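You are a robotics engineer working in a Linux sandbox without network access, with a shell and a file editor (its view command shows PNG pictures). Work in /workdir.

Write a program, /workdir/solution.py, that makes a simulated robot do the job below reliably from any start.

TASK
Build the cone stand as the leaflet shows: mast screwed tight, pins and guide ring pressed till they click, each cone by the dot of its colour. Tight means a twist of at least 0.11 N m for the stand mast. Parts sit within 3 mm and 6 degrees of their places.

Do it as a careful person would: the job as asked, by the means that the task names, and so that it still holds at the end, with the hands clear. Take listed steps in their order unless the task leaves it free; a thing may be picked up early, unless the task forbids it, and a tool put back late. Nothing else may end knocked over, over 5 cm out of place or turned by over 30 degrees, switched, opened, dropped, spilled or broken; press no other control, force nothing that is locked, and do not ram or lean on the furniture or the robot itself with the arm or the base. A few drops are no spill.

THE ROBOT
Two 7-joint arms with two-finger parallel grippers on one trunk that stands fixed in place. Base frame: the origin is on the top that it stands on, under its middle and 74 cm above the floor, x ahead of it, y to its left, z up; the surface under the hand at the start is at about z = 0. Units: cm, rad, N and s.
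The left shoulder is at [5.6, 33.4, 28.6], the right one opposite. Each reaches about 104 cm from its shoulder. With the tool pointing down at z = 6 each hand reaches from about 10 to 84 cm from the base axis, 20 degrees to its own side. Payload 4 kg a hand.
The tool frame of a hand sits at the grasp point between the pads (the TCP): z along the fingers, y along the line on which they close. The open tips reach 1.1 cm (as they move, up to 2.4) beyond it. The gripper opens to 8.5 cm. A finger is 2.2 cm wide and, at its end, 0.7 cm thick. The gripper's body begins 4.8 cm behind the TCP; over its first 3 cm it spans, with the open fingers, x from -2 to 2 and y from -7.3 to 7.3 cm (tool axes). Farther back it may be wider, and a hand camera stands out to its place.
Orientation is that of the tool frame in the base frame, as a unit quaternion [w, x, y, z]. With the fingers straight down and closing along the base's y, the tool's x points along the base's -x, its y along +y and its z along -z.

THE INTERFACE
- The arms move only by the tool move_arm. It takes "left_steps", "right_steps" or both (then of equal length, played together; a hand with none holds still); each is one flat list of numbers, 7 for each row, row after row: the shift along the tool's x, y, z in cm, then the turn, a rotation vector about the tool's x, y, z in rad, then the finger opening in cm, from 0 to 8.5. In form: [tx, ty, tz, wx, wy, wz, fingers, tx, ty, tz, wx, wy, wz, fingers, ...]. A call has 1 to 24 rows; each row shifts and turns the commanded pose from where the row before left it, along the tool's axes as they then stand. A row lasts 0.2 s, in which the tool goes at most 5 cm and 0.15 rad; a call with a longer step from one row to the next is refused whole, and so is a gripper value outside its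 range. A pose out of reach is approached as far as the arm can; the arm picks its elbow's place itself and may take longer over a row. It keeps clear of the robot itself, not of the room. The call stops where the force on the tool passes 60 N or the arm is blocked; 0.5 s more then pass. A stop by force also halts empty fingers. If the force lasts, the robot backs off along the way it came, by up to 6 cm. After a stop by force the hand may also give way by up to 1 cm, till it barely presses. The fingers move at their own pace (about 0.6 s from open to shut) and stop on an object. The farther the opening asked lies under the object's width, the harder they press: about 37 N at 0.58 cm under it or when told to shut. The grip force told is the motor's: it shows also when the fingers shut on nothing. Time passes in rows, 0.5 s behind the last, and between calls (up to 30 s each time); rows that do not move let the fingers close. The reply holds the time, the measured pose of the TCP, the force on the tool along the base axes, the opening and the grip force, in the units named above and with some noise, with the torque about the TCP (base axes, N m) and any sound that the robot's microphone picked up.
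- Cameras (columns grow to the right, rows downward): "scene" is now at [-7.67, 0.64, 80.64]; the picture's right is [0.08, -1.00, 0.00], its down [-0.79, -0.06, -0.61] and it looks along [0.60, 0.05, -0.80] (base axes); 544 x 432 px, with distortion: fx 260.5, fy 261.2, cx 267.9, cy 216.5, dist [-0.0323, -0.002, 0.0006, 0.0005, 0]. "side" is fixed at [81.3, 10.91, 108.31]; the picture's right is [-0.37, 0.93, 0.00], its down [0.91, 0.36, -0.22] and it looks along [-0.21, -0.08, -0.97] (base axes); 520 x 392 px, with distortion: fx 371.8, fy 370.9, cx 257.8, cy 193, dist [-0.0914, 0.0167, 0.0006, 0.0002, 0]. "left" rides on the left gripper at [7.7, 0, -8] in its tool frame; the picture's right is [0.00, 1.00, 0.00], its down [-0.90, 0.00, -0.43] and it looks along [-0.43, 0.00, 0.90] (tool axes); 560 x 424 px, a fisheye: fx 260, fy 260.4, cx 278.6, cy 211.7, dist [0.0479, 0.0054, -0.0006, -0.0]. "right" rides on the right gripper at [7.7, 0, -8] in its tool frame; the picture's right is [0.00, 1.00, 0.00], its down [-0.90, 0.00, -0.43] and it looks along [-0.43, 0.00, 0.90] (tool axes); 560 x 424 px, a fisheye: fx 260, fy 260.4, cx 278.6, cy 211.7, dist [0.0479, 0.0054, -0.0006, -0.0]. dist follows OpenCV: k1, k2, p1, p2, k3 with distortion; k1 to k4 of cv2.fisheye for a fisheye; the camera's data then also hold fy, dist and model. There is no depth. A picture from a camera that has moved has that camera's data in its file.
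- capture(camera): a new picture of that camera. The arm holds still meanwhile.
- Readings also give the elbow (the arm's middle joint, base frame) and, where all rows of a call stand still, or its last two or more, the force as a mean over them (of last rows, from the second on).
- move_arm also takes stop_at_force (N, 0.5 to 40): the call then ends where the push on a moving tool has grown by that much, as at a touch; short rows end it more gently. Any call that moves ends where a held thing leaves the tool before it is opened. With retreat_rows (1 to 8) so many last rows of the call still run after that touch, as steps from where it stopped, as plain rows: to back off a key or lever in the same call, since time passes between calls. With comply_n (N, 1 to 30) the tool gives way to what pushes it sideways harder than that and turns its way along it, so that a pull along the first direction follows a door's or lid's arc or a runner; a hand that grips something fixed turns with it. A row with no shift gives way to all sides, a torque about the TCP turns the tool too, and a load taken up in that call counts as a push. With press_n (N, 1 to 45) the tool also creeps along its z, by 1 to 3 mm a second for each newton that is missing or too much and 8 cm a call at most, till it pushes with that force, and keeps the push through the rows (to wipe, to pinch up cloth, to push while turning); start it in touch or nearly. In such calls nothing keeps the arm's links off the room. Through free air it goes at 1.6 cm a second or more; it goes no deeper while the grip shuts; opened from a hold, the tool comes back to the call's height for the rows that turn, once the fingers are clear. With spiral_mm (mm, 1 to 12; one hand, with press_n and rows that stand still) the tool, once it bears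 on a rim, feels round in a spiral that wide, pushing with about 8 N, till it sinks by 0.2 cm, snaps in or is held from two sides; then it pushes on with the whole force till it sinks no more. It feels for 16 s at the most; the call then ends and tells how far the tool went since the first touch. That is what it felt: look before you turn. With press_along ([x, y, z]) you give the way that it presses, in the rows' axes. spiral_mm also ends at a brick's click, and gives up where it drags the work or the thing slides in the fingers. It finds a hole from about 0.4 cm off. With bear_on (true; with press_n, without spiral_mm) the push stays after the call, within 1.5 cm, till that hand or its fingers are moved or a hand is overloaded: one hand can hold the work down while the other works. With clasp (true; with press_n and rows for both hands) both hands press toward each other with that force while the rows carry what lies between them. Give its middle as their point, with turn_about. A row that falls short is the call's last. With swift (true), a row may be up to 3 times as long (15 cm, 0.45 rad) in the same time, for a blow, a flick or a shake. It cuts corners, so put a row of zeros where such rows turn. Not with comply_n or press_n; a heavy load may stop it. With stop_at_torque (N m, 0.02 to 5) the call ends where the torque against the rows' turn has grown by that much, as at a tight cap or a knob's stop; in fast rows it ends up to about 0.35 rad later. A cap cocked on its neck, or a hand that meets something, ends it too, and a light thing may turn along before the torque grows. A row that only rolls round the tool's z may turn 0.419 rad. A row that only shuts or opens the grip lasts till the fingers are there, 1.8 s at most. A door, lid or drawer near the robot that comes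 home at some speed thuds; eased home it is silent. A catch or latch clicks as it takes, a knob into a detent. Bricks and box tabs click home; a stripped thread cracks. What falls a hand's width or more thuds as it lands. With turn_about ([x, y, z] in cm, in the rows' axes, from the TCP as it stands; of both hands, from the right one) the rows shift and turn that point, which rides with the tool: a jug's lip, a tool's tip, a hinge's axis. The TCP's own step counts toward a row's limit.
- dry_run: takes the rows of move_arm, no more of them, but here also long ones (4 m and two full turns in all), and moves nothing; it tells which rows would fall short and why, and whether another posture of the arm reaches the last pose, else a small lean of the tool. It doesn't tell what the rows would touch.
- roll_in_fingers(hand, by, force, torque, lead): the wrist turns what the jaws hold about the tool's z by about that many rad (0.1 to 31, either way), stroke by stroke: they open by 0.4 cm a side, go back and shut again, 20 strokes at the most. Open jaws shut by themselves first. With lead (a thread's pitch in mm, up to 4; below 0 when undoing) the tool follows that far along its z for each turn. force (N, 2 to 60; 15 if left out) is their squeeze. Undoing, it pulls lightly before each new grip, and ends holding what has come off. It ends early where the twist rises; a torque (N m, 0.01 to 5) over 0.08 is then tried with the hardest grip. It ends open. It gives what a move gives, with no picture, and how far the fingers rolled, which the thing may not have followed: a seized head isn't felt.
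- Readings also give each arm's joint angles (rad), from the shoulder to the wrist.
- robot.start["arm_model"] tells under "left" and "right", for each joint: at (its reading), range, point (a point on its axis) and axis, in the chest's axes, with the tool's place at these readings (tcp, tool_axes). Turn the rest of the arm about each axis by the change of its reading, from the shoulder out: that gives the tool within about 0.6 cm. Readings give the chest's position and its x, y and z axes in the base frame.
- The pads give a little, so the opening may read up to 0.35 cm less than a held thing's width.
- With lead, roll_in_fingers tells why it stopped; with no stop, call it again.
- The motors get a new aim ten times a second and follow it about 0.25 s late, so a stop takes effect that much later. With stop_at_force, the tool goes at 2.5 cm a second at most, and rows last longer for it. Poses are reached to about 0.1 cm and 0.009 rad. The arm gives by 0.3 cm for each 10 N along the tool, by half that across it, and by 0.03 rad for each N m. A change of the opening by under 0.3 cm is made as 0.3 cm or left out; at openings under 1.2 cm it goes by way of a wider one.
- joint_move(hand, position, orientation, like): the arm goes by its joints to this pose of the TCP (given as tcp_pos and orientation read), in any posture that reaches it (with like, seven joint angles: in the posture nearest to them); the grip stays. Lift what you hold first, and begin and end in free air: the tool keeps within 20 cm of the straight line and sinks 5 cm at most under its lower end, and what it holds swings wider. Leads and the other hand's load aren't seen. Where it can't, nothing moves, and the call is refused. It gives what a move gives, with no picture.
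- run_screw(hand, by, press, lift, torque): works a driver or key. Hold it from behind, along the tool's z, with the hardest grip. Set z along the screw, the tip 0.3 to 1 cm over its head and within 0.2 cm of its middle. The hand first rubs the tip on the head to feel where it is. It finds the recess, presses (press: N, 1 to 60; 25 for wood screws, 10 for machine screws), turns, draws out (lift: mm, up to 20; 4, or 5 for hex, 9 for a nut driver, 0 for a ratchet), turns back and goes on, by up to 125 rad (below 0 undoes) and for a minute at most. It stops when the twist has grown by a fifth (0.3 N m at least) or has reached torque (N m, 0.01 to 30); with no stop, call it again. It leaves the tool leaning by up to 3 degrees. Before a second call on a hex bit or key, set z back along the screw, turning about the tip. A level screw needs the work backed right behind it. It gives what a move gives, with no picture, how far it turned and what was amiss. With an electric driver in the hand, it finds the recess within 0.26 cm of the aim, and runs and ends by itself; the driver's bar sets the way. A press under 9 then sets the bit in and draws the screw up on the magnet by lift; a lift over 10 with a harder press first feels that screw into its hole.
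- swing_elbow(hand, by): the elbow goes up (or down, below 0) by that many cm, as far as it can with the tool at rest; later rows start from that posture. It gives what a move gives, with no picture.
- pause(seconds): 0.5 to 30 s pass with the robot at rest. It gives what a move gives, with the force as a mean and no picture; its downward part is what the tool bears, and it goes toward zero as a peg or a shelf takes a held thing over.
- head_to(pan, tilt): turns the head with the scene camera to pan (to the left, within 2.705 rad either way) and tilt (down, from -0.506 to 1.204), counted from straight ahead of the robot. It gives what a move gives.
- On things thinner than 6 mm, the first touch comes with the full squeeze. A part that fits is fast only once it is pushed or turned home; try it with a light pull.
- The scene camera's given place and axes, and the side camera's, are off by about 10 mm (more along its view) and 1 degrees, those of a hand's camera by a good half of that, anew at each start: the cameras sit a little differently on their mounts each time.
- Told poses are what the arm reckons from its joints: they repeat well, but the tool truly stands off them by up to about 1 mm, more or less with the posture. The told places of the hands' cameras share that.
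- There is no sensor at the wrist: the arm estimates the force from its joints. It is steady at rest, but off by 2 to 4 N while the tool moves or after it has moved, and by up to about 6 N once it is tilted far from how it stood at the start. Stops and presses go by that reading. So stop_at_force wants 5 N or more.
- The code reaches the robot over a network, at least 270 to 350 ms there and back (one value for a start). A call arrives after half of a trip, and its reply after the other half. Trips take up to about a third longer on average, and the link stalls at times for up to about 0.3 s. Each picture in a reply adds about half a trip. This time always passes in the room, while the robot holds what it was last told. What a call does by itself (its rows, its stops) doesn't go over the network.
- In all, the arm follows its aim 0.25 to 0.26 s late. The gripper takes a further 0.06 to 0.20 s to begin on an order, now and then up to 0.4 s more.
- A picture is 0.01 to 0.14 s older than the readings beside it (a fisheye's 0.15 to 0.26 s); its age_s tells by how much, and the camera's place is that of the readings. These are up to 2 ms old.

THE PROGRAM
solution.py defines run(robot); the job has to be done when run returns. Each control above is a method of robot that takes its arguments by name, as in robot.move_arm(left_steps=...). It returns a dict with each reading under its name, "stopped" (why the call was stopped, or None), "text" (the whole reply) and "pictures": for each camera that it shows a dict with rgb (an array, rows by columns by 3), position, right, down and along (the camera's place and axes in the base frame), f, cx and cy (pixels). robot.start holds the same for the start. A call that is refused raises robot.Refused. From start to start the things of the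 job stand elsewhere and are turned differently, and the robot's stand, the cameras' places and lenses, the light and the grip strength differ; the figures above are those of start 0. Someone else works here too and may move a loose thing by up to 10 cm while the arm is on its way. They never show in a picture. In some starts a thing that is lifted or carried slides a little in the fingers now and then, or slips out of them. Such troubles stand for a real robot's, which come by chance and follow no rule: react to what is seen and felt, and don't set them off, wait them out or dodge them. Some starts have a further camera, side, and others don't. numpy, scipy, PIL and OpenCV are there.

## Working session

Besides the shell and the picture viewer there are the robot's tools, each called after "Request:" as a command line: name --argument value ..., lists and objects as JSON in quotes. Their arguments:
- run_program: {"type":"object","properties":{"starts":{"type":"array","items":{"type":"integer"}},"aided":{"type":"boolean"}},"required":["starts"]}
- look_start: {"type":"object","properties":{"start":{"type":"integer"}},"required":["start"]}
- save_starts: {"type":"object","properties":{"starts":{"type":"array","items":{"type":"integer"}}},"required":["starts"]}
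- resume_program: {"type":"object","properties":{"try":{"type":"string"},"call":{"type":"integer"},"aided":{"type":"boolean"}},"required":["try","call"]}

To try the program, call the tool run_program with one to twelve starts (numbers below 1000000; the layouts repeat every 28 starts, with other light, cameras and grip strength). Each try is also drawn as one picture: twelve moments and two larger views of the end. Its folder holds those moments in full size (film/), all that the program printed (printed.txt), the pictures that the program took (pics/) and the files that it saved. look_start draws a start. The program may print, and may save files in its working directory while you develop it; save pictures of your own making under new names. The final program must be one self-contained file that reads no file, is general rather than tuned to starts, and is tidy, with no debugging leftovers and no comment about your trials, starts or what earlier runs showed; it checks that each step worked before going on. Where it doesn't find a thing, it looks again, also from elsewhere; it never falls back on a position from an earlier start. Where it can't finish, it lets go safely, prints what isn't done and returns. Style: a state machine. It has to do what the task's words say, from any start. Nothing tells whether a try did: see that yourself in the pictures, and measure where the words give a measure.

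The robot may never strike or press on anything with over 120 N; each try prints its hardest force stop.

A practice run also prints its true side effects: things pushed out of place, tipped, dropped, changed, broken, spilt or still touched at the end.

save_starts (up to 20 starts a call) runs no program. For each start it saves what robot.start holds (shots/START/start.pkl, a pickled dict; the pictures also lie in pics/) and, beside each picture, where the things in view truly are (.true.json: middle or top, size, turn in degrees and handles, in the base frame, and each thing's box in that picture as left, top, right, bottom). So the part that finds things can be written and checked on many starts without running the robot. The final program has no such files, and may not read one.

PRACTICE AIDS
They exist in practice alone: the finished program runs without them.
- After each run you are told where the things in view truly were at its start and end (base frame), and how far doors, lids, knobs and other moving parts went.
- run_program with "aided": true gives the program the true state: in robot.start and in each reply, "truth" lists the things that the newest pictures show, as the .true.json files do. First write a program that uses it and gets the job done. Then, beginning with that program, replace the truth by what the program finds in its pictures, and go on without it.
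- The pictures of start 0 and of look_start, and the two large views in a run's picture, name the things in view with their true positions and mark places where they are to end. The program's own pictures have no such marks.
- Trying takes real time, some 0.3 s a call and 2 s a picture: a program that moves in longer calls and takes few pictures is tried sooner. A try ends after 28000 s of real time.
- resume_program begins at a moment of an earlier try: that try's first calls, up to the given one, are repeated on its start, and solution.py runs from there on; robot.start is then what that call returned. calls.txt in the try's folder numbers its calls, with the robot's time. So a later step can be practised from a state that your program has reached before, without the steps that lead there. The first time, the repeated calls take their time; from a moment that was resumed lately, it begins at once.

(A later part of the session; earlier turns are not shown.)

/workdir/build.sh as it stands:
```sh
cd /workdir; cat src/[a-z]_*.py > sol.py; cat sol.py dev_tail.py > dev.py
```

```bash
cd /workdir; cat src/c_search.py src/d_planning.py
```

```text
# ---------------------------------------------------------------------------- searching

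def evidence(views, look, points):
    """How well each set of points (last but one axis) fits the material, over all views."""
    total, count = 0.0, 0.3 * points.shape[-2]
    for view in views:
        pixels = view.project(points)
        weight = view.shows(pixels) * np.minimum(0.16 / view.pixel_size(points), 1) ** 2
        total = total + (view.read(view.look(look), pixels) * weight).sum(-1)
        count = count + weight.sum(-1)
    return total / count


def attitudes(kind, fallen):
    """The ways a part may rest, as groups of poses over the origin that share their height."""
    if kind is RING:
        return [] if fallen else [[Pose(TRAY_FLOOR * Z, turn(yaw * Z)) for yaw in angles(72)[:18]]]
    if kind is MAST:
        rests = [(CRADLE_AXIS, 0.0)] if not fallen else [kind.lying]
    elif fallen:
        rests = [(kind.lying[0] + level, kind.lying[1]) for level in (0.2, BASE_TOP)]
    else:
        return [[Pose((PIN_IN_RACK if kind is PIN else TRAY_FLOOR) * Z)]]
    return [[Pose(height * Z, turn(yaw * Z) @ turn((np.pi / 2 - rise) * Y))
             for yaw in angles(int(7 * kind.length))] for height, rise in rests]


def seeds(views, look, height, limit):
    """Places at this height that have the material's colour in most views, the clearest first."""
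    points = [np.zeros((0, 3))]
    for view in views:
        rows, columns = np.nonzero((view.look(look) * view.usable)[::2, ::2] > 0.5)
        rays = view.rays(2.0 * np.c_[columns, rows])
        rays = rays[rays[:, 2] < -0.3]
        points.append(view.camera.p + rays * (height - view.camera.p[2]) / rays[:, 2:])
    points = np.unique(np.round(np.vstack(points) / 0.35), axis=0) * [0.35, 0.35, 0] + height * Z
    points = points[(points[:, 0] > 0) & (norm(points) < 100)]
    scores = evidence(views, look, points[:, None])
    order = np.argsort(-scores)[:limit]
    return points[order[scores[order] > 0.3]]


def guesses(views, kind, fallen, known):
    """Rough poses of parts of this kind other than the known ones, the likeliest first."""
    solid, found = kind.solids[0], []
    for group in attitudes(kind, fallen):
        centres = seeds(views, solid.look, group[0].at(solid.middle)[2], 6000)
        for part in known:
            centres = centres[(cdist(centres, part.balls[:, :3]) - part.balls[:, 3]).min(1) > 0.3]
        if len(group) > 1:
            centres = centres[::1 + len(centres) * len(group) // 12000]
        turns = np.array([pose.R for pose in group])

        def probe(look, points):
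            offsets = (points - solid.middle * Z) @ turns.transpose(0, 2, 1)
            return evidence(views, look, centres[:, None, None] + offsets)

        scores = probe(solid.look, solid.inside) - 0.6 * probe(solid.look, solid.around)
        if len(group) > 1:
            scores = scores * (0.15 + probe("edge", kind.rims))
        for i in np.flatnonzero(scores.max(1, initial=0) > 0.08):
            R = turns[scores[i].argmax()]
            found.append((scores[i].max(), centres[i], Pose(centres[i] - solid.middle * R[:, 2], R)))
    kept = []
    for _, centre, pose in sorted(found, key=lambda entry: -entry[0]):
        if all(norm(centre - other) > solid.r.max() + 0.8 for other in kept):
            kept.append(centre)
            yield pose


def fit_resting(views, part, others, slack):
    """Refits a loose part that may be off by about slack; also gives the share of matching outline."""
    standing = part.upright
    tilt = 0.004 if standing else 0.02
    yaw = 0.1 if part.kind is RING or not standing else 1e-3
    height = slack if len(views) > 1 else 0.05
    return fit_part(views, part.kind, part.pose, others, [slack, slack, height, tilt, tilt, yaw])


def presence(views, part, others):
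    """In how many views a part's place can be seen, and how well its colour fills that place."""
    seen, fill = np.array([filling(view, part, others) for view in views]).T
    seen = ramp(seen, 0.2, 0.8) * [view.pixel_size(part.centre) < 0.24 for view in views]
    return seen.sum(), fill @ seen / max(seen.sum(), 1e-9)


def facing_views(views, part, others, count=5):
    """The views that show a part best."""
    worth = [filling(view, part, others)[0] / view.pixel_size(part.centre) for view in views]
    return [views[i] for i in np.argsort(worth)[::-1][:count] if worth[i] > 0.3 * max(worth)]


def confirmed(views, part, others):
    """The part at its refitted pose if two views or more bear it out, else None."""
    views = facing_views(views, part, others)
    if len(views) < 2:
        return None
    part, share = fit_resting(views, part, others, 0.5)
    seen, fill = presence(views, part, others)
    lowest = (part.balls[:, 2] - part.balls[:, 3]).min()
    return part if seen > 1.3 and fill > 0.45 and share > 0.5 and -1.5 < lowest < 2.5 else None


def find_parts(views, known, allowed):
    """Adds the parts of the kit that are missing from known, as far as the views show them."""
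    parts = list(known)
    for fallen in (False, True):
        for kind in (*CONES.values(), HOLDER, PIN, RING, MAST):
            missing = KIT[kind] - sum(part.kind is kind for part in parts)
            if not missing:
                continue
            poses = (pose for pose in guesses(views, kind, fallen, parts) if allowed(pose.p))
            for pose in itertools.islice(poses, 2 * missing + 5):
                part = confirmed(views, Part(kind, pose), parts)
                if part and not any(overlap(part, other) for other in parts):
                    parts.append(part)
                    missing -= 1
                    if not missing:
                        break
    return parts


def overlap(part, other):
    return (cdist(part.balls[:, :3], other.balls[:, :3])
            < 0.6 * (part.balls[:, 3:] + other.balls[:, 3]) - 0.2).any()


def find_leaflet(view, base):
    """The pose of the leaflet's stand, from its outline against the bare table, and its score."""
    sheet = vec(*[(x, -9.65 + 14.85 * t, 26.5 * t) for x in (-19.5, -10, 0, 10, 19.5) for t in (0.04, 0.5, 0.96)],
                *[(x, y, 0) for x in (-19.5, 0, 19.5) for y in (0, 8.2)])
    beside = vec(*[(x, -9.65 + 14.85 * t, 26.5 * t) for x in (-23, 23) for t in (0, 0.5, 1)],
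                 *[(x, y, 0) for x in (-23, 23) for y in (0, 9)],
                 *[(x, y, 0) for x in (-20, -10, 0, 10, 20) for y in (-11.5, 11.5)])
    table = view.look("table")

    def best(xs, ys, yaws):
        places = np.stack(np.meshgrid(xs, ys, 0), -1).reshape(-1, 1, 3)
        places = places[norm(places[:, 0] - base.p) > 20]
        results = []
        for yaw in yaws:
            R = turn(yaw * Z)
            inner, outer = view.project(places + sheet @ R.T), view.project(places + beside @ R.T)
            scores = ((view.shows(inner) - view.read(table, inner)).mean(1) ** 3
                      * view.read(table, outer).mean(1))
            results.append((scores.max(), *places[scores.argmax(), 0, :2], yaw))
        return max(results)

    _, x, y, yaw = best(np.arange(4, 70, 1.5), np.arange(-55, 55, 1.5), angles(60))
    steps = np.linspace(-1, 1, 9)
    score, *place = best(x + 2 * steps, y + 2 * steps, yaw + 0.1 * steps)
    return level_pose(place), score


# ---------------------------------------------------------------------------- room to move

UPPER_ARM, FOREARM, WRIST = 42.1, 31.4, 30.95
SHOULDERS = {"left": vec(5.6, 33.4, 28.6), "right": vec(5.6, -33.4, 28.6)}
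ROBOT_BALLS = vec(*[(5.6, side * 33.2, z, 6.5) for side in (-1, 1) for z in range(2, 30, 4)],
                  *[(0, 0, z, 5.0) for z in range(2, 60, 4)])
TRAVEL_GAP = 2.4


class Obstacles:
    """Groups of balls (x, y, z, radius) and convex blocks (their planes) to keep clear of."""

    def __init__(self, groups, blocks):
        self.groups, self.blocks = groups, blocks

    def gaps(self, balls):
        """For each set of balls, the narrowest gap between it and any obstacle, up to 5."""
        centres, radii = balls.reshape(-1, 4)[:, :3], balls[..., 3].ravel()
        nearest = radii + 5
        middles = np.array([group[:, :3].mean(0) for group in self.groups])
        for group, middle, away in zip(self.groups, middles, cdist(middles, centres)):
            near = away - (norm(group[:, :3] - middle) + group[:, 3]).max() < nearest
            distances = (cdist(group[:, :3], centres[near]) - group[:, 3:]).min(0)
            nearest[near] = np.minimum(nearest[near], distances)
        for planes in self.blocks:
            nearest = np.minimum(nearest, (planes[:, :3] @ centres.T + planes[:, 3:]).max(0))
        return (nearest - radii).reshape(balls.shape[:-1]).min(-1)


def block(corners, padding=0.0):
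    """Planes along the faces of a convex body, and more of them that round off its edges."""
    faces = np.unique(ConvexHull(corners).equations[:, :3].round(4), axis=0)
    normals = np.vstack([faces, Z])
    sums = np.array([a + b + c for a, b, c in itertools.combinations_with_replacement(normals, 3)])
    normals = unit(sums[norm(sums) > 0.3])
    return np.c_[normals, -(corners @ normals.T).max(0) - padding]


def below(height):
    return vec((0, 0, 1, -height))


def rotations(q):
    """Tool rotations of coordinates (x, y, z, lean about x, lean about y, yaw)."""
    return turn(q[:, 3:] * [1, 1, 0]) @ turn(q[:, 5:] * Z) @ DOWN


def poses_of(q):
    return [Pose(p, R) for p, R in zip(q[:, :3], rotations(q))]


def between(start, end, step, turn_step):
    """Evenly spaced coordinates after start, up to end."""
    change = end - start
    count = int(max(norm(change[:3]) / step, (norm(change[3:5]) + abs(change[5])) / turn_step)) + 1
    return start + np.linspace(0, 1, count + 1)[1:, None] * change


class Arm:
    """Where an arm can go. Yaw is unwrapped so that the wrist never passes its stop."""

    def __init__(self, name):
        self.shoulder = SHOULDERS[name]
        self.side = np.sign(self.shoulder[1])

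    def facing(self, p, axis):
        """The yaw at which the wrist is untwisted, with the camera away from the shoulder."""
        return bearing(p - WRIST * axis - self.shoulder) + np.pi

    def coordinates(self, poses, twist=0.0):
        p, R = np.array([pose.p for pose in poses]), np.array([pose.R for pose in poses])
        lean = swing(-Z, R[:, :, 2])
        yaw = bearing((turn(-lean) @ R @ DOWN)[:, :, 0])
        near = self.facing(p, R[:, :, 2]) + twist
        return np.c_[p, lean[:, :2], near + wrap(yaw - near)]

    def twist(self, q):
        return q[:, 5] - self.facing(q[:, :3], rotations(q)[:, :, 2])

    def elbow(self, wrist, swivel):
        span = np.clip(norm(wrist - self.shoulder), 15, UPPER_ARM + FOREARM - 0.5)[:, None]
        along = unit(wrist - self.shoulder)
        out = self.side * unit(np.cross(Z, along))
        up = self.side * np.cross(along, out)
        foot = (span ** 2 + UPPER_ARM ** 2 - FOREARM ** 2) / (2 * span)
        return (self.shoulder + foot * along
                + np.sqrt(UPPER_ARM ** 2 - foot ** 2) * (np.cos(swivel) * up + np.sin(swivel) * out))

    def strain(self, q):
        """0 in a comfortable posture, 1 at the limit of the arm's reach or of a wrist joint."""
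        axis = rotations(q)[:, :, 2]
        wrist = q[:, :3] - WRIST * axis
        span = norm(wrist - self.shoulder)
        bend = np.arccos(np.sum(unit(wrist - self.elbow(wrist, 0.4)) * axis, -1).clip(-1, 1))
        twist = abs(q[:, 5] - self.facing(q[:, :3], axis))
        return np.max([(span - 65) / 7.0, (36 - span) / 9, (bend - 1.7) / 0.3, (twist - 1.8) / 0.8,
                       (abs(bearing(wrist - self.shoulder)) - 1.5) / 0.7, 0 * span], 0)

    def balls(self, q, tool_balls, elbow=None):
        """Balls that fill the hand and the arm's links in each of these postures."""
        R = rotations(q)
        wrist = q[:, :3] - WRIST * R[:, :, 2]
        centres, radii = [q[:, None, :3] + tool_balls[:, :3] @ R.transpose(0, 2, 1)], [tool_balls[:, 3]]
        share = np.linspace(0, 0.75, 4)[:, None]
        for joint in [self.elbow(wrist, s) for s in (0.0, 0.8)] if elbow is None else [elbow[None]]:
            for end in (wrist, self.shoulder):
                centres.append(joint[:, None] + 0.8 * share * (end - joint)[:, None])
                radii.append(np.full(4, 5.0))
        centres = np.concatenate(centres, 1)
        return np.concatenate([centres, np.concatenate(radii)[:, None] + 0 * centres[..., :1]], -1)

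    def stance(self, poses, sweep, tool_balls, obstacles):
        """Costs of working at each pose and along sweep from it; infinite where that can't be done."""
        q = self.coordinates(poses)
        shares = np.linspace(0, 1, int(norm(sweep) / 2.5) + 2)
        samples = q[:, None] + shares[:, None] * np.r_[sweep, 0, 0, 0]
        strain = self.strain(samples.reshape(-1, 6)).reshape(len(q), -1).max(1)
        costs = np.full(len(q), np.inf)
        headroom = np.where(tool_balls[:, 3] < 1, 0.0, np.clip(-0.3 * tool_balls[:, 2], 1.2, 7))
        for i in np.flatnonzero(strain < 1):
            balls = self.balls(samples[i], tool_balls)
            tool = balls[:, :len(tool_balls)]
            gap = obstacles.gaps(balls).min()
            if gap > 0.25 and np.all(tool[..., 2] - tool[..., 3] >= headroom):
                costs[i] = 3 * strain[i] ** 2 + 6 * ramp(gap, 2.0, 0.25) ** 2 + ramp(gap, 5, 2) / 2
        return costs


class Router:
    """Finds clear ways between two postures by growing a tree from each of them."""

    SCALE = vec(1, 1, 1, 16, 16, 6)

    def __init__(self, arm, start, goal, tool_balls, obstacles):
        self.arm, self.tool_balls, self.obstacles = arm, tool_balls, obstacles
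        self.ends = np.array([start, goal])
        gaps = obstacles.gaps(arm.balls(self.ends, tool_balls))
        self.end_gaps, self.end_strains = np.minimum(gaps, 0.7 * gaps) - 0.1, arm.strain(self.ends)
        self.random = np.random.default_rng(0)

    def clear(self, q):
        """Near an end, as little room will do as there is at that end."""
        level = self.SCALE * [1, 1, 0.1, 1, 1, 1]
        away = cdist(q * level, self.ends * level)
        free = self.arm.strain(q) <= np.maximum((self.end_strains + 0.15 - 0.004 * away).max(1), 1)
        need = np.minimum((self.end_gaps + 0.1 * away).min(1), TRAVEL_GAP)
        if free.any():
            free[free] = self.obstacles.gaps(self.arm.balls(q[free], self.tool_balls)) >= need[free]
        return free

    def joined(self, a, b):
        return self.clear(between(a, b, 1.2, 0.1)).all()

    def length(self, path):
        return norm(np.diff(path, axis=0) * self.SCALE).sum() + 3 * len(path)

    def grow(self, tree, target):
        """Extends the nearest branch toward the target; returns it and whether it got there."""
        branch = tree[norm((np.array([branch[-1] for branch in tree]) - target) * self.SCALE).argmin()]
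        q = between(branch[-1], target, 1.2, 0.1)
        count = np.r_[self.clear(q), False].argmin()
        if count == len(q) or count > 2:
            branch = branch + [q[-1] if count == len(q) else q[count - 2]]
            tree.append(branch)
        return branch, count == len(q)

    def connect(self):
        trees = [[[end]] for end in self.ends]
        for i in range(600):
            near, far = trees[i % 2], trees[1 - i % 2]
            origin = near[self.random.integers(len(near))][-1]
            turning = self.random.random() ** 2
            scatter = self.random.normal(size=6) * [12, 12, 6, 0.3 * turning, 0.3 * turning, 1.2 * turning]
            branch, _ = self.grow(near, origin + (scatter if i % 6 > 1 else 0) + vec(0, 0, self.random.uniform(0, 14), 0, 0, 0))
            other, met = self.grow(far, branch[-1])
            if met:
                return (branch + other[-2::-1])[::1 - 2 * (i % 2)]
        return None

    def shortened(self, path):
        for _ in range(25 * (len(path) - 2)):
            i, j = np.sort(self.random.integers(len(path) - 1, size=2))
            s, t = np.clip(self.random.uniform([-0.6, 0], [1, 1.6]), 0, 1)
            a, b = path[i] + s * (path[i + 1] - path[i]), path[j] + t * (path[j + 1] - path[j])
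            trial = path[:i + 1] + [a] * bool(s > 0) + [b] * bool(t < 1) + path[j + 1:]
            if i < j and self.length(trial) < self.length(path) - 0.3 and self.joined(a, b):
                path = trial
        return path

    def routes(self):
        """Lists of postures from start to goal, short ones first."""
        if self.joined(*self.ends):
            yield list(self.ends)
        for _ in range(2):
            paths = itertools.takewhile(bool, (self.connect() for _ in range(3)))
            yield from sorted(map(self.shortened, paths), key=self.length)


# ---------------------------------------------------------------------------- grasps

def grasp_pose(kind, height, lean):
    """The tool in a part's frame, with the pads' middle at this height and leaning about their axis."""
    R = turn(lean * Y) @ DOWN
    return Pose(height * Z - (tip_reach(kind.grip_width) - PAD_LENGTH / 2) * R[:, 2], R)


def spun(pose, spins):
    return [pose @ Pose(R=turn(spin * Z)) for spin in spins]


def seat_spins(kind):
    """The turns about its axis that leave an upright part looking the same."""
    return angles(4 if kind is RING else 24)


def grasps(part, height, lean):
    """Ways to take a part at this lean: the tool in the part's frame, and the tool's poses for it."""
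    kind = part.kind
    grasp = grasp_pose(kind, height, lean)
    if kind is RING:
        grasp = Pose(R=turn(np.pi / 4 * Z)) @ grasp
    if part.upright:
        yield grasp, [pose @ grasp for pose in spun(part.pose, seat_spins(kind))]
        return
    level = Pose(part.pose.p, turn(bearing(part.pose.axis) * Z) @ turn(part.pose.tilt * Y))
    support = max(part.pose.at(height)[2] - kind.lying[0] - height * np.sin(kind.lying[1]), 0)
    for frame in spun(level, [0, -0.25, 0.25, np.pi, np.pi - 0.25, np.pi + 0.25]):
        tool = frame @ grasp
        if tool.axis[2] > -0.45:
            continue
        corners = vec(*[(x, side * (opening / 2 + 0.7), tip_reach(opening)) for x in (-1.1, 1.1)
                        for side in (-1, 1) for opening in (kind.grip_width, kind.opening)])
        rise = max(min(support, TRAY_FLOOR) + 0.18 - tool.apply(corners)[:, 2].min(), 0)
        upward = Z - tool.R[2, 1] * tool.R[:, 1]
        tool = tool.shifted(rise * upward / upward[2])
        pad = frame.local(tool.apply(vec(*[(x, 0, tip_reach(kind.grip_width)) for x in (-1.1, 1.1)])))
        if (np.sign(lean) * pad[:, 0]).min() < -0.15:
            yield frame.inverse() @ tool, [tool]
```

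```bash
cd /workdir; cat src/e_hand.py
```

```text
# ---------------------------------------------------------------------------- the hands

class Setback(Exception):
    """A step did not go as planned."""


class Link:
    """The robot and its latest readings."""

    def __init__(self, robot):
        self.robot, self.readings = robot, robot.start

    def call(self, control, **arguments):
        try:
            self.readings = getattr(self.robot, control)(**arguments)
        except self.robot.Refused as refusal:
            raise Setback(f"{control} was refused: {refusal}") from refusal
        return self.readings

    def picture(self, camera):
        return self.robot.capture(camera=camera)["pictures"][camera]


class Hand(Arm):
    def __init__(self, link, name):
        super().__init__(name)
        self.link, self.name = link, name
        self.mount = CAMERA_MOUNT
        self.asked = min(self.opening, 8.5)
        self.load = None                    # the part in the fingers, posed in the tool frame
        self.camera_offset = told_camera(link.readings["pictures"][name]).p - (self.pose @ CAMERA_MOUNT).p
        self.parking = Pose((26, 56 * self.side, 33), turn((np.pi + 0.8 * self.side) * Z) @ DOWN)

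    def reading(self, name):
        return self.link.readings[f"{self.name}_{name}"]

    @property
    def pose(self):
        return Pose(self.reading("tcp_pos"), Rotation.from_quat(np.roll(self.reading("orientation"), -1)).as_matrix())

    @property
    def opening(self):
        return self.reading("opening")

    @property
    def here(self):
        return self.coordinates([self.pose], -self.side * self.reading("joint angles")[6])[0]

    @property
    def carried(self):
        """The load, posed in the robot's frame."""
        return Part(self.load.kind, self.pose @ self.load.pose)

    @property
    def holding(self):
        return self.asked == 0 and self.opening > 0.4

    def closes_on(self, width):
        self.grip(0)
        return abs(self.opening - width) < 0.45

    def tool_balls(self):
        if self.load:
            return np.vstack([gripper_balls(self.opening), self.load.balls])
        return np.unique(np.vstack([gripper_balls(self.opening), gripper_balls(self.asked)]), axis=0)

    def body(self):
        return self.balls(self.here[None], self.tool_balls(), np.array(self.reading("elbow")))[0]

    def look(self):
        picture = self.link.picture(self.name)
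        tool = told_camera(picture).shifted(-self.camera_offset) @ CAMERA_MOUNT.inverse()
        return View(picture, self, tool, self.opening)

    def steps(self, poses):
        """The rows that lead from where the tool is through these poses."""
        moves = [a.inverse() @ b for a, b in zip([self.pose] + poses, poses)]
        rows = [[*move.p, *Rotation.from_matrix(move.R).as_rotvec(), self.asked] for move in moves]
        return {f"{self.name}_steps": np.ravel(rows).tolist()}

    def follow(self, poses, **options):
        """Moves through the poses. Returns whether a touch that was asked for ended the move."""
        for i in range(0, len(poses), 24):
            stopped = self.link.call("move_arm", **self.steps(poses[i:i + 24]), **options)["stopped"]
            if self.load and not self.holding:
                raise Setback(f"the {self.load.kind.name} has left the fingers")
            if stopped and "as was asked" not in stopped:
                raise Setback(f"the {self.name} arm was stopped: {stopped}")
            if stopped:
                return True
        return False

    def glide(self, goal, step=2.0, **options):
        """Goes straight to a nearby pose."""
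        start = self.here
        end = self.coordinates([goal], self.twist(start[None])[0])[0]
        return self.follow(poses_of(between(start, end, step, 0.1)), **options)

    def shift(self, shift, step=2.0, **options):
        return self.glide(self.pose.shifted(shift), step, **options)

    def settle(self, goal, point=np.zeros(3)):
        """Goes to a nearby pose and corrects until this point of the tool frame is exactly there."""
        for _ in range(5):
            self.glide(goal, 1.5)
            miss = self.pose.apply(point) - goal.apply(point)
            if norm(miss * [1, 1, 0.3]) < 0.035 and norm(self.pose.axis - goal.axis) < 0.007:
                break

    def in_reach(self, route):
        count = 24 // (len(route) - 1)
        q = np.vstack([np.linspace(a, b, count + 1)[1:] for a, b in zip(route, route[1:])])
        try:
            return "fall short" not in self.link.robot.dry_run(**self.steps(poses_of(q)))["text"]
        except self.link.robot.Refused:
            return False

    def travel(self, goal, obstacles):
        """Goes round the obstacles to a pose."""
        router = Router(self, self.here, self.coordinates([goal])[0], self.tool_balls(), obstacles)
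        route = next(filter(self.in_reach, router.routes()), None)
        if route is None:
            raise Setback(f"the {self.name} hand finds no clear way to {goal.p.round()}")
        legs = [between(a, b, 3.0 if self.load else 4.3, 0.13) for a, b in zip(route, route[1:])]
        self.follow(poses_of(np.vstack([np.vstack([leg, leg[-1]]) for leg in legs])))
        if norm(self.pose.p - goal.p) > 1.0 or norm(self.pose.R - goal.R).max() > 0.08:
            raise Setback(f"the {self.name} hand fell short of {goal.p.round()}")

    def grip(self, opening):
        self.asked = opening
        self.follow([self.pose] * 2)

    def press(self, force, rows=6, **options):
        """Pushes straight down on the spot; returns whether something snapped in."""
        self.follow([self.pose] * rows, press_n=force, press_along=(-self.pose.R[2]).tolist(), **options)
        return any(sound in str(self.link.readings.get("heard")) for sound in ("snap", "click"))

    def viewpoint(self, aim, distance, obstacles, twist=None):
        """A pose from which the hand's camera looks at aim from this distance, or None."""
        sight = CAMERA_MOUNT.p + distance * vec(-0.3, 0, 0.954)
        across = unit(np.cross(aim - self.shoulder, Z))
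        leans = np.repeat([0, 0.3, 0.6, -0.3], 16)
        turns = turn(leans[:, None] * across) @ turn(np.tile(angles(16), 4)[:, None] * Z) @ DOWN
        poses = [Pose(aim - R @ sight, R) for R in turns]
        q = self.coordinates(poses)
        costs = self.stance(poses, 0 * Z, self.tool_balls(), obstacles) + 2 * abs(leans)
        costs += 0.3 * abs(q[:, 5] - self.here[5]) if twist is None else 3 * abs(self.twist(q) - twist)
        return poses[costs.argmin()] if np.isfinite(costs.min()) else None
```

```bash
cd /workdir; cat src/f_job.py
```

```text
# ---------------------------------------------------------------------------- the job

MAST_MIDDLE = 10.2
MAST_TORQUE = 0.22
THREAD_PITCH_MM = 1.25
SETBACKS_PER_PART = 6


class Slot:
    """Where a part belongs on the base: the heights of its lower end as it enters and once it is home."""

    def __init__(self, step, kind, place, entry, seat):
        self.step, self.kind, self.place, self.entry, self.seat = step, kind, place * [1, 1, 0], entry, seat

    def pose(self, base, height=None):
        return base @ Pose(self.place + (self.seat if height is None else height) * Z)

    def travel(self):
        """From the seat up to where the part hovers before it goes in."""
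        return (self.entry + 2.2 - self.seat) * Z


def leaflet_slots(colours):
    return ([Slot(0, MAST, 0 * Z, 3.4, 2.3)]
            + [Slot(1, PIN, hole, BASE_TOP, 0.6) for hole in HOLES]
            + [Slot(2, HOLDER, hole, 9.4, 2.1) for hole in HOLES]
            + [Slot(3, CONES[colour], hole, 9.4, 2.4) for hole, colour in zip(HOLES, colours)]
            + [Slot(4, RING, 0 * Z, 23.5, 22.2)])


class Bench:
    """What is known of the things on the table."""

    def __init__(self, hands):
        self.hands = hands
        self.base = self.leaflet = None
        self.parts = []
        self.unseen = 27.0                  # height of the tallest thing that may not be known yet

    def other(self, hand):
        return self.hands[self.hands[0] is hand]

    def obstacles(self, hand, without=(), floor=-9.0, other_parked=False, base=True):
        other = self.other(hand)
        body = (other.balls(other.coordinates([other.parking]), gripper_balls(8.5))[0]
                if other_parked else other.body())
        balls = [ROBOT_BALLS, body] + [part.balls for part in self.parts if part not in without]
        blocks = [below(max(floor, self.unseen))]
        if self.leaflet:
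            blocks.append(block(self.leaflet.apply(LEAFLET), 1.5))
        if self.base and base:
            blocks.append(block(self.base.apply(np.vstack([BASE_HALF * CORNERS + z * Z for z in (0, BASE_TOP)]))))
        return Obstacles(balls, blocks)

    def travel(self, hand, goal):
        hand.travel(goal, self.obstacles(hand, floor=2.0))

    def park(self, hand):
        if norm(hand.pose.p - hand.parking.p) > 2:
            self.travel(hand, hand.parking)

    def look_at(self, aim, distance, hand=None, twist=None):
        """A hand camera's view of a point, or None if no hand can get there."""
        for hand in [hand] if hand else sorted(self.hands, key=lambda hand: norm(hand.shoulder - aim)):
            pose = hand.viewpoint(aim, distance, self.obstacles(hand, floor=5.0, other_parked=True), twist)
            if pose:
                if norm((self.other(hand).pose.p - pose.p)[:2]) < 38:
                    self.park(self.other(hand))
                self.travel(hand, pose)
                return hand.look()
        return None

    def beside_leaflet(self, point):
        return self.leaflet is None or np.any(abs(self.leaflet.local(point)[:2]) > [21, 9.65])

    def loose(self):
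        return [part for part in self.parts if part.slot is None]

    def others(self, part):
        return [other for other in self.parts if other is not part]

    def move_base(self, base):
        for part in self.parts:
            if part.slot:
                part.pose = base @ self.base.inverse() @ part.pose
        self.base = base

    def track_base(self, view, covers=()):
        """Refits the base in a view; returns whether it was seen there."""
        base, agree = fit_base(view, self.base, self.parts + list(covers))
        if agree >= 2:
            self.move_base(base)
        return agree >= 2

    def spot_base(self, view):
        """The base as this view alone shows it, turned as nearly as can be like the known one."""
        base, score = find_base(view)
        yaw = self.base.yaw + wrap(base.yaw - self.base.yaw, np.pi / 2)
        return level_pose([*base.p[:2], yaw]) if score > 0.35 else None

    def update(self, views):
        """Drops the loose parts that are no longer in their places, and searches for what is missing."""
        for part in self.loose():
            others = self.others(part)
            if presence(views, part, others)[0] > 1.5:
                again = confirmed(views, part, others)
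                self.parts = others + [again] if again else others
        self.parts = find_parts(views, self.parts, self.beside_leaflet)

    def complete(self):
        return len(self.parts) + sum(bool(hand.load) for hand in self.hands) >= sum(KIT.values())


class Plan:
    """How a part is taken, and for the mast also how it is passed to the other hand."""

    def __init__(self, cost, part, hand, grasp, pick, passing=None):
        self.cost, self.part, self.hand, self.grasp, self.pick = cost, part, hand, grasp, pick
        self.passing = passing              # the tool poses of the giver and of the taker


def cheapest(costs, options):
    return (costs.min(), options[costs.argmin()]) if len(options) else (np.inf, None)


def approach_rise(part, grasp):
    """From the grasp up to where the fingertips are above the part."""
    top = (part.balls[:, 2] + part.balls[:, 3]).max()
    return max(top + 3.4 - (part.pose @ grasp).p[2], 3.5) * Z if part.upright else 6.0 * Z


def placing(bench, hand, slot, grasp):
    """The cost and tool pose of seating a part that is held like this, with the best turn about its axis."""
    kind = slot.kind
    poses = [pose @ grasp for pose in spun(slot.pose(bench.base), seat_spins(kind))]
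    balls = np.vstack([gripper_balls(kind.grip_width), gripper_balls(kind.opening)])
    beneath = [part for part in bench.parts if part.slot and np.array_equal(part.slot.place, slot.place)]
    costs = hand.stance(poses, slot.travel(), balls, bench.obstacles(hand, beneath, other_parked=True))
    if kind is MAST:
        costs += abs(hand.twist(hand.coordinates(poses)) - 1.8)
    return cheapest(costs, poses)


def pickings(bench, hand, part, height, lean):
    """Cost, grasp and tool pose of each way in which a hand can take a part at this lean."""
    balls = np.vstack([gripper_balls(part.kind.grip_width), gripper_balls(part.kind.opening)])
    obstacles = bench.obstacles(hand, without=[part], other_parked=True)
    for grasp, poses in grasps(part, height, lean):
        cost, pose = cheapest(hand.stance(poses, approach_rise(part, grasp), balls, obstacles), poses)
        if np.isfinite(cost):
            yield cost, grasp, pose


def direct_plan(bench, slot, parts):
    """The easiest way to bring one of these parts to the slot in a single grasp."""
    best = None
    for lean in sorted(np.arange(-1.25, 1.3, 0.125), key=abs):
        if best and best.cost < 4 * abs(lean):
            break
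        for hand, part in itertools.product(bench.hands, parts):
            for cost, grasp, pick in pickings(bench, hand, part, part.kind.grip_height, lean):
                cost += 4 * abs(lean)
                if not best or cost < best.cost:
                    cost += placing(bench, hand, slot, grasp)[0]
                if cost < (best.cost if best else np.inf):
                    best = Plan(cost, part, hand, grasp, pick)
    return best


def passing_poses(bench, giver, grasp, kind):
    """The cost and both tools' poses for passing a part on, its top leaning toward the taker."""
    taker, best = bench.other(giver), (np.inf, None)
    second = grasp_pose(kind, kind.grip_height, 0.0)
    for x, y, z, veer in itertools.product((52, 44, 58), (6, -4, 14), (19, 25), (0, -0.5, 0.5)):
        slant = turn((veer + taker.side * np.pi / 2) * Z) @ turn(np.pi / 4 * Y)
        frame = Pose(vec(x, y * giver.side, z) - grasp.p[2] * slant[:, 2], slant)
        gives = [pose @ grasp for pose in spun(frame, [0, np.pi])]
        give = min(gives, key=lambda pose: pose.axis[2])
        cost = giver.stance([give], -7 * give.axis, gripper_balls(kind.opening),
                            bench.obstacles(giver, floor=6.0, other_parked=True))[0]
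        if cost < best[0]:
            obstacles = bench.obstacles(taker, floor=6.0, other_parked=True)
            obstacles.groups.append(giver.balls(giver.coordinates([give]), gripper_balls(kind.opening))[0])
            takes = [pose @ second for pose in spun(frame, angles(12))]
            costs = taker.stance(takes, 5 * frame.axis, gripper_balls(kind.opening), obstacles)
            extra, take = cheapest(costs + 0.3 * abs(taker.twist(taker.coordinates(takes)) - 1), takes)
            if cost + extra < best[0]:
                best = (cost + extra, (give, take))
        if best[0] < 1.2:
            break
    return best


def passing_plan(bench, slot, part):
    """One hand takes the lying mast by its middle, the other takes it over by its head."""
    options = [(cost + 3 * abs(lean - np.pi / 2), giver, grasp, pick)
               for giver in bench.hands
               if np.isfinite(placing(bench, bench.other(giver), slot, grasp_pose(MAST, MAST.grip_height, 0.0))[0])
               for lean in np.pi / 2 + vec(0, -0.2, 0.2, -0.4, 0.4, 0.6)
               for cost, grasp, pick in pickings(bench, giver, part, MAST_MIDDLE, lean)]
    for cost, giver, grasp, pick in sorted(options, key=lambda option: option[0]):
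        extra, passing = passing_poses(bench, giver, grasp, MAST)
        if passing:
            return Plan(cost + extra, part, giver, grasp, pick, passing)
    return None


class Job:
    """The state machine. Each state does one step, checks it and returns the next state."""

    def __init__(self, robot):
        self.link = Link(robot)
        self.hands = [Hand(self.link, name) for name in ("left", "right")]
        self.bench = Bench(self.hands)
        self.slots = self.slot = self.plan = self.hand = self.overview = self.focus = None
        self.views = []
        self.setbacks = 0

    def run(self):
        state = self.overlook
        while state:
            try:
                state = state()
            except Setback as setback:
                print(f"{state.__name__}: {setback}")
                self.setbacks += 1
                state = self.recover if self.setbacks <= SETBACKS_PER_PART else self.give_up

    def open_slots(self):
        filled = [part.slot for part in self.bench.parts]
        return [slot for slot in self.slots if slot not in filled]

    # ---- finding things

    def overlook(self):
        """Moves the arms out of the head camera's way and finds the base and the leaflet."""
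        for hand in self.hands:
            hand.shift(max(32 - hand.pose.p[2], 0) * Z)
        for hand in self.hands:
            self.bench.park(hand)
        for pan, tilt in ((0, 1.05), (0.45, 0.9), (-0.45, 0.9)):
            self.link.call("head_to", pan=pan, tilt=tilt)
            view = View(self.link.picture("scene"))
            base, score = find_base(view)
            leaflet, match = find_leaflet(view, base)
            if score > 0.4 and match > 0.4:
                self.overview, self.bench.base, self.bench.leaflet = view, base, leaflet
                self.bench.unseen = 10.5
                return self.calibrate
        raise Setback("the base and the leaflet are not to be seen")

    def calibrate(self):
        """Finds each hand camera's place on its tool, and the base's pose, from views of the base."""
        bench, self.views = self.bench, []
        rough = bench.base
        for hand in self.hands:
            views, sightings = [], []
            for twist, distance in ((0, 28), (-1.9, 25), (0.2, 24), (1.9, 26)):
                view = bench.look_at(bench.base.p, distance, hand, twist)
                base = view and bench.spot_base(view)
                if base:
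                    bench.base = fit_base(view, base, [])[0]
                    views.append(view)
                    sightings.append(base_marks(view, bench.base, [], 0.4))
            if sum(len(marks) >= 4 for marks, _ in sightings) < 3:
                raise Setback(f"the {hand.name} camera does not make out the base")
            hand.mount, bench.base, errors = fit_mount(views, sightings, bench.base)
            if max(errors) > 1.0:
                raise Setback("the views of the base do not agree")
            for view in views:
                view.remount(hand.mount)
            self.views += views
        eye = self.overview.camera.p
        self.overview.camera = self.overview.camera.turned(swing(rough.p - eye, bench.base.p - eye), eye)
        bench.leaflet = find_leaflet(self.overview, bench.base)[0]
        self.slots = leaflet_slots(dot_colours(self.views, bench.base))
        return self.survey

    def survey(self):
        """Looks over the table, outward from the focus, until every part is accounted for."""
        bench = self.bench
        focus = bench.base.p if self.focus is None else self.focus
        aims = [vec(x, y, 0) for x in (24, 48, 72) for y in (-46, -23, 0, 23, 46)]
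        aims = sorted(filter(bench.beside_leaflet, aims), key=lambda aim: norm(aim - focus))
        batches = [[(aim, None) for aim in sorted(aims[i:i + 5], key=bearing)] for i in range(0, len(aims), 5)]
        if self.focus is not None:
            batches.insert(0, [(focus, twist) for twist in (-1.5, 0, 1.5)])
        views, self.views = self.views, []
        for batch in batches:
            views += filter(None, [bench.look_at(aim, 34, twist=twist) for aim, twist in batch])
            bench.update(views)
            if bench.complete():
                break
        bench.unseen = -9.0
        return self.choose

    # ---- fetching a part

    def choose(self):
        """Picks the next slot in the leaflet's order, and a part and a grasp for it."""
        slots = self.open_slots()
        if not slots:
            return self.finish
        slots = [slot for slot in slots if slot.step == slots[0].step]
        for slot in sorted(slots, key=lambda slot: -norm(slot.pose(self.bench.base).p)):
            parts = [part for part in self.bench.loose() if part.kind is slot.kind]
            if parts:
                self.plan = (passing_plan(self.bench, slot, parts[0]) if slot.kind is MAST
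                             else direct_plan(self.bench, slot, parts))
                if self.plan:
                    self.slot, self.hand, self.focus = slot, self.plan.hand, self.plan.part.centre
                    return self.approach
        raise Setback(f"no {slots[0].kind.name} is found within reach")

    def approach(self):
        """Goes above the part and makes sure that it and its neighbours are where they were seen."""
        bench, hand, plan = self.bench, self.hand, self.plan
        bench.park(bench.other(hand))
        hand.asked = plan.part.kind.opening
        bench.travel(hand, plan.pick.shifted(approach_rise(plan.part, plan.grasp)))
        view, others = hand.look(), bench.others(plan.part)
        part, share = fit_resting([view], plan.part, others, 0.3)
        if share < 0.4 or presence([view], part, others)[1] < 0.4:
            bench.parts = others
            raise Setback(f"the {part.kind.name} is not where it was")
        plan.pick = part.pose @ plan.part.pose.inverse() @ plan.pick
        plan.part.pose = part.pose
        return self.grasp

    def grasp(self):
        hand, plan = self.hand, self.plan
        kind, rise = plan.part.kind, approach_rise(plan.part, plan.grasp)
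        hand.glide(plan.pick.shifted(rise))
        if hand.glide(plan.pick.shifted(0.15 * Z), 0.5, stop_at_force=9):
            raise Setback(f"the fingers met something on their way to the {kind.name}")
        hand.settle(plan.pick)
        height = MAST_MIDDLE if plan.passing else kind.grip_height
        if not hand.closes_on(kind.width(height)):
            raise Setback(f"the fingers closed to {hand.opening} cm, not on the {kind.name}")
        self.bench.parts.remove(plan.part)
        held = hand.pose.inverse() @ plan.part.pose
        hand.load = Part(kind, held.shifted(-held.at(height)[1] * Y))
        hand.shift(rise, 1.2)
        return self.hand_over if plan.passing else self.carry

    def check_load(self, hand, views, slack=1.0):
        """Refits the held part's pose in the fingers."""
        kind, tool = hand.load.kind, next(view.tool for view in views if view.hand is hand)
        spread = vec(0.1, 0.02, 0.1, 0.006, 0.02, 0.03 if kind is RING else 1e-3) * slack
        part, share = fit_part(views, kind, tool @ hand.load.pose, self.bench.parts, spread, tool.R)
        if share < 0.35:
            raise Setback(f"the {kind.name} is not in the fingers as it was taken")
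        hand.load.pose = tool.inverse() @ part.pose

    def hand_over(self):
        bench, giver, taker = self.bench, self.hand, self.bench.other(self.hand)
        give, take = self.plan.passing
        bench.travel(giver, give)
        taker.asked = MAST.opening
        bench.travel(taker, take.shifted(-5.5 * take.axis))
        self.check_load(giver, [giver.look(), taker.look()], 2)
        mast = giver.carried.pose
        take = take.turned(swing(-take.axis, mast.axis), take.p)
        take = Pose(mast.at(grasp_pose(MAST, MAST.grip_height, 0.0).p[2]), take.R)
        taker.glide(take.shifted(-5.5 * take.axis))
        if taker.glide(take, 0.5, stop_at_force=9):
            raise Setback("the fingers met the mast's head")
        taker.settle(take)
        if not taker.closes_on(MAST.grip_width):
            raise Setback("the second hand missed the mast")
        taker.load, giver.load = Part(MAST, taker.pose.inverse() @ giver.carried.pose), None
        self.hand = taker
        giver.grip(MAST.opening)
        giver.shift(-6 * giver.pose.axis)
        self.check_load(taker, [giver.look(), taker.look()], 2)
        return self.carry

    # ---- building it in

    def carry(self):
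        bench, hand = self.bench, self.hand
        bench.park(bench.other(hand))
        cost, pose = placing(bench, hand, self.slot, hand.load.pose.inverse())
        if np.isinf(cost):
            raise Setback(f"the {self.slot.kind.name} can't be brought to its place in this grasp")
        bench.travel(hand, pose.shifted(self.slot.travel()))
        return self.steady if self.slot.kind is MAST else self.align

    def steady(self):
        """The free hand pins the base down with its fingertips, so that it doesn't turn with the mast."""
        bench, helper = self.bench, self.bench.other(self.hand)
        poses = []
        for angle, veer, roll in itertools.product(angles(4), (0, -0.6, 0.6), (-np.pi / 2, np.pi / 2, 0)):
            R = bench.base.R @ turn((angle + veer) * Z) @ turn(0.55 * Y) @ turn(roll * Z) @ DOWN
            tip = bench.base.apply(7.3 * heading(angle) + BASE_TOP * Z)
            poses.append(Pose(tip + 0.6 * Z - tip_reach(0) * R[:, 2], R))
        obstacles = bench.obstacles(helper, base=False)
        obstacles.groups.append(vec(*[(*(bench.base.p + z * Z), 10.0) for z in (27, 32, 37)]))
        cost, pose = cheapest(helper.stance(poses, 4 * Z, gripper_balls(0), obstacles), poses)
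        if np.isinf(cost):
            raise Setback("the free hand can't reach the base")
        helper.asked = 0
        bench.travel(helper, pose.shifted(3.5 * Z))
        if not helper.shift(-4.5 * Z, 0.3, stop_at_force=6):
            raise Setback("the free hand does not meet the base")
        helper.press(12, 8, bear_on=True)
        return self.align

    def tool_for(self, height):
        """The tool pose nearest to the present one that holds the part over its slot at this height."""
        hand, goal = self.hand, self.slot.pose(self.bench.base, height)
        part = hand.carried.pose
        part = Pose(goal.p, turn(swing(part.axis, goal.axis)) @ part.R)
        if self.slot.kind is RING:
            part = part.turned(wrap(goal.yaw - part.yaw, np.pi / 2) * goal.axis, part.p)
        return part @ hand.load.pose.inverse()

    def align(self):
        """Measures the part and the base in one picture and brings the part right over its slot."""
        hand, slot = self.hand, self.slot
        view = hand.look()
        self.check_load(hand, [view])
        if not self.bench.track_base(view, [hand.carried]):
            raise Setback("the base is not where it was")
        hand.glide(self.tool_for(slot.entry + 1.5))
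        hand.settle(self.tool_for(slot.entry + 0.4), hand.load.pose.p)
        return self.insert

    def height(self):
        return self.bench.base.local(self.hand.carried.pose.p)[2]

    def lower(self):
        """Lowers the part until it bears on something."""
        for force in (6, 8, 10):
            before = self.height()
            self.hand.shift((self.slot.seat - 0.4 - before) * self.bench.base.axis, 0.3, stop_at_force=force)
            if self.height() < self.slot.seat + 0.9 or self.height() > before - 0.7:
                break

    def insert(self):
        hand, slot = self.hand, self.slot
        self.lower()
        if self.height() > slot.entry - 0.25:
            hand.press(10, spiral_mm=4)
            self.lower()
        if self.height() > slot.seat + 1.0:
            raise Setback(f"the {slot.kind.name} does not go in")
        return {MAST: self.screw, PIN: self.click, RING: self.click}.get(slot.kind, self.release)

    def click(self):
        for force in (16, 24, 31, 38, 45):
            if self.hand.press(force):
                return self.release
        raise Setback(f"the {self.slot.kind.name} does not click")

    def screw(self):
        """Starts the thread without letting go, then rolls the mast down until it is tight."""
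        hand = self.hand
        start = hand.pose
        rows = int((hand.twist(hand.here[None])[0] + 1.8) / 0.25)
        hand.follow([start @ Pose(R=turn(0.25 * (i + 1) * Z)) for i in range(rows)], press_n=8)
        hand.load, rolled = None, 0.25 * rows
        for _ in range(8):
            reply = self.link.call("roll_in_fingers", hand=hand.name, by=8, lead=THREAD_PITCH_MM, torque=MAST_TORQUE)
            rolled += reply["fingers rolled"]
            if "torque" in str(reply["stopped"]):
                hand.asked = hand.opening
                return self.release
        raise Setback("the mast does not get tight")

    def release(self):
        bench, hand, slot = self.bench, self.hand, self.slot
        part = Part(slot.kind, slot.pose(bench.base))
        hand.load = None
        hand.grip(slot.kind.opening)
        top = slot.pose(bench.base).at(slot.kind.length)[2]
        hand.shift((top + 3.6 - hand.pose.p[2]) * Z, 1.5)
        if slot.kind is MAST:
            bench.other(hand).shift(4 * Z)
        part.slot = slot
        bench.parts.append(part)
        return self.verify

    def verify(self):
        bench, slot = self.bench, self.slot
        view, part = self.hand.look(), bench.parts[-1]
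        bench.track_base(view)
        fitted, share = fit_part([view], slot.kind, part.pose, bench.others(part), [0.04, 0.04, 0.3, 0.01, 0.01, 0.02])
        miss = slot.pose(bench.base).local(fitted.pose.p)
        print(f"{slot.kind.name}: {norm(miss):.2f} cm from its place")
        if share < 0.3 or norm(miss) > 0.3:
            bench.parts.remove(part)
            self.focus = part.centre
            raise Setback(f"the {slot.kind.name} is not home")
        self.setbacks = 0
        return self.choose

    # ---- ending, and what follows a setback

    def recover(self):
        if self.slots is None:
            return self.calibrate if self.overview else self.overlook
        for hand in self.hands:
            if hand.load and not hand.holding:
                hand.load, self.focus = None, hand.pose.p * [1, 1, 0]
        if self.hand and self.hand.load:
            self.hand.shift(max(self.slot.entry + 2.2 - self.height(), 1) * Z)
            return self.carry
        for hand in self.hands:
            if hand.pose.p[2] < 25:
                hand.grip(np.clip(hand.opening + 1.5, 3, 8.5))
                hand.shift(5 * Z)
        return self.survey

    def give_up(self):
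        print("Not done:", ", ".join(slot.kind.name for slot in self.open_slots()) if self.slots else "everything")
        return None

    def finish(self):
        for hand in self.hands:
            self.bench.park(hand)
        print("The cone stand is built.")
        return None


def run(robot):
    Job(robot).run()
```

```bash
cd /workdir; sh build.sh; cp dev.py solution.py; cat tu.py | head -80; ls runs
```

```text
import pickle,glob,json,sys,time
from sol import *
class H:  # stand-in for a hand
    def __init__(s): s.mount=CAMERA_MOUNT
def qR(q): return Rotation.from_quat([q[1],q[2],q[3],q[0]]).as_matrix()
OFF={'left':vec(0.019,-0.013,0.022),'right':vec(-0.074,-0.1,-0.096)}
def mk(pic,hand,opening,off):
    t=told_camera(pic).shifted(-off)@CAMERA_MOUNT.inverse()
    return View(pic,hand,t,opening)
def old(f,h,hand,op=None):
    pic,r=pickle.load(open(f,'rb')); return mk(pic,hand,r.get(h+'_opening',8.5) if op is None else op,OFF[h])
def start(s):
    d=pickle.load(open(f'shots/{s}/start.pkl','rb')); V={}
    for c,p in d['pictures'].items():
        if c in('left','right'): V[c]=View(p,H(),Pose(d[c+'_tcp_pos'],qR(d[c+'_orientation'])),8.5)
        else: V[c]=View(p)
    th={}
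    for f in glob.glob(f'shots/{s}/pics/*.true.json'):
        for t in json.load(open(f))['things']: th[(t['name'],tuple(t['centre']))]=t
    return d,V,list(th.values())
def draw(v,parts,others=(),sc=2,mask=True,box=None):
    im=np.clip(v.rgb*(1 if not mask else (0.75+0.25*v.usable[...,None]))+(0 if not mask else (1-v.usable[...,None])*np.array([0,40,0])),0,255).astype(np.uint8)
    im=cv2.resize(im,None,fx=sc,fy=sc,interpolation=cv2.INTER_CUBIC)
    allp=[]
    for p in parts:
        for pts,n,o,w,sw in part_edges(v,p,[q for q in list(parts)+list(others) if q is not p],2):
            u=v.project(pts); allp.append(u)
            for a,oo,ww in zip(u,o,w):
                cv2.circle(im,tuple(((a+0.5)*sc*8-4).astype(int)),6,(0,255,0) if ww>0.2 and abs(oo)<1.1 else (255,0,0),-1,shift=3)
    if box and allp and len(np.vstack(allp)):
        c=(np.vstack(allp).min(0)+np.vstack(allp).max(0))/2*sc
        im=cv2.getRectSubPix(im,(box,box),tuple(map(float,c)))
    return im
def save(ims,cols,f='v.png'):
    Hh=max(i.shape[0] for i in ims);W=max(i.shape[1] for i in ims)
    ims=[cv2.copyMakeBorder(i,0,Hh-i.shape[0],0,W-i.shape[1],0) for i in ims]
    while len(ims)%cols: ims.append(np.zeros_like(ims[0]))
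    cv2.imwrite(f,np.vstack([np.hstack(ims[i:i+cols]) for i in range(0,len(ims),cols)])[:,:,::-1])
def hands0():
    out={}
    for h in ('left','right'):
        hd=H(); vs=[old(f'runs/004_start0/cal_{h}_{i}.pkl',h,hd) for i in range(9)]
        b,sc=find_base(vs[0]); b,n=fit_base(vs[0],b,[])
        m,b,e=fit_mount(vs,[base_marks(v,b,[],0.6) for v in vs],b); hd.mount=m; out[h]=hd
    return out
def truth_parts(th):
    out=[]
    for t in th:
        n=t['name']; c=vec(*t['centre'])
        if 'rayon' in n: out.append(Part(CONES[n.split()[0]],Pose(c-5*Z)))
        elif 'holder' in n: out.append(Part(HOLDER,Pose(c-2.1*Z)))
        elif 'pin' in n: out.append(Part(PIN,Pose(c-4.4*Z)))
        elif 'ring' in n: out.append(Part(RING,Pose(c-1.35*Z,turn(np.radians(t['yaw'])*Z))))
        elif 'mast' in n:
            a=heading(np.radians(t['yaw'])-np.pi/2); out.append(Part(MAST,Pose(c-10.6*a,turn(swing(Z,a)))))
    return out
def mounts0():
    out={}
    for h,m in pickle.load(open('mounts0.pkl','rb')).items():
        out[h]=H(); out[h].mount=m
    return out
def profile_view(v,part,rmax=3.0,res=0.01,pad=0.8):
    """picture resampled on the plane through the axis that faces the camera"""
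    e=part.pose.local(v.camera.p); side=heading(bearing(e)+np.pi/2)
    hs=np.arange(part.kind.length+pad,-pad,-res); rs=np.arange(-rmax,rmax,res)
    pts=hs[:,None,None]*Z+rs[None,:,None]*side
    im=np.clip(255*(v.read(v.rgb,v.project(part.pose.apply(pts)),cv2.INTER_CUBIC).clip(0,255)/255)**0.6,0,255).astype(np.uint8).copy()
    for s in part.kind.solids:
        for sg in(-1,1):
            cv2.polylines(im,[np.c_[(sg*s.r+rmax)/res,(hs[0]-s.h)/res].astype(np.int32)],False,(255,0,0),1)
    return im
003_start0
004_start0
005_start0
006_start0
007_start0
008_start0
009_start0
010_start0
```

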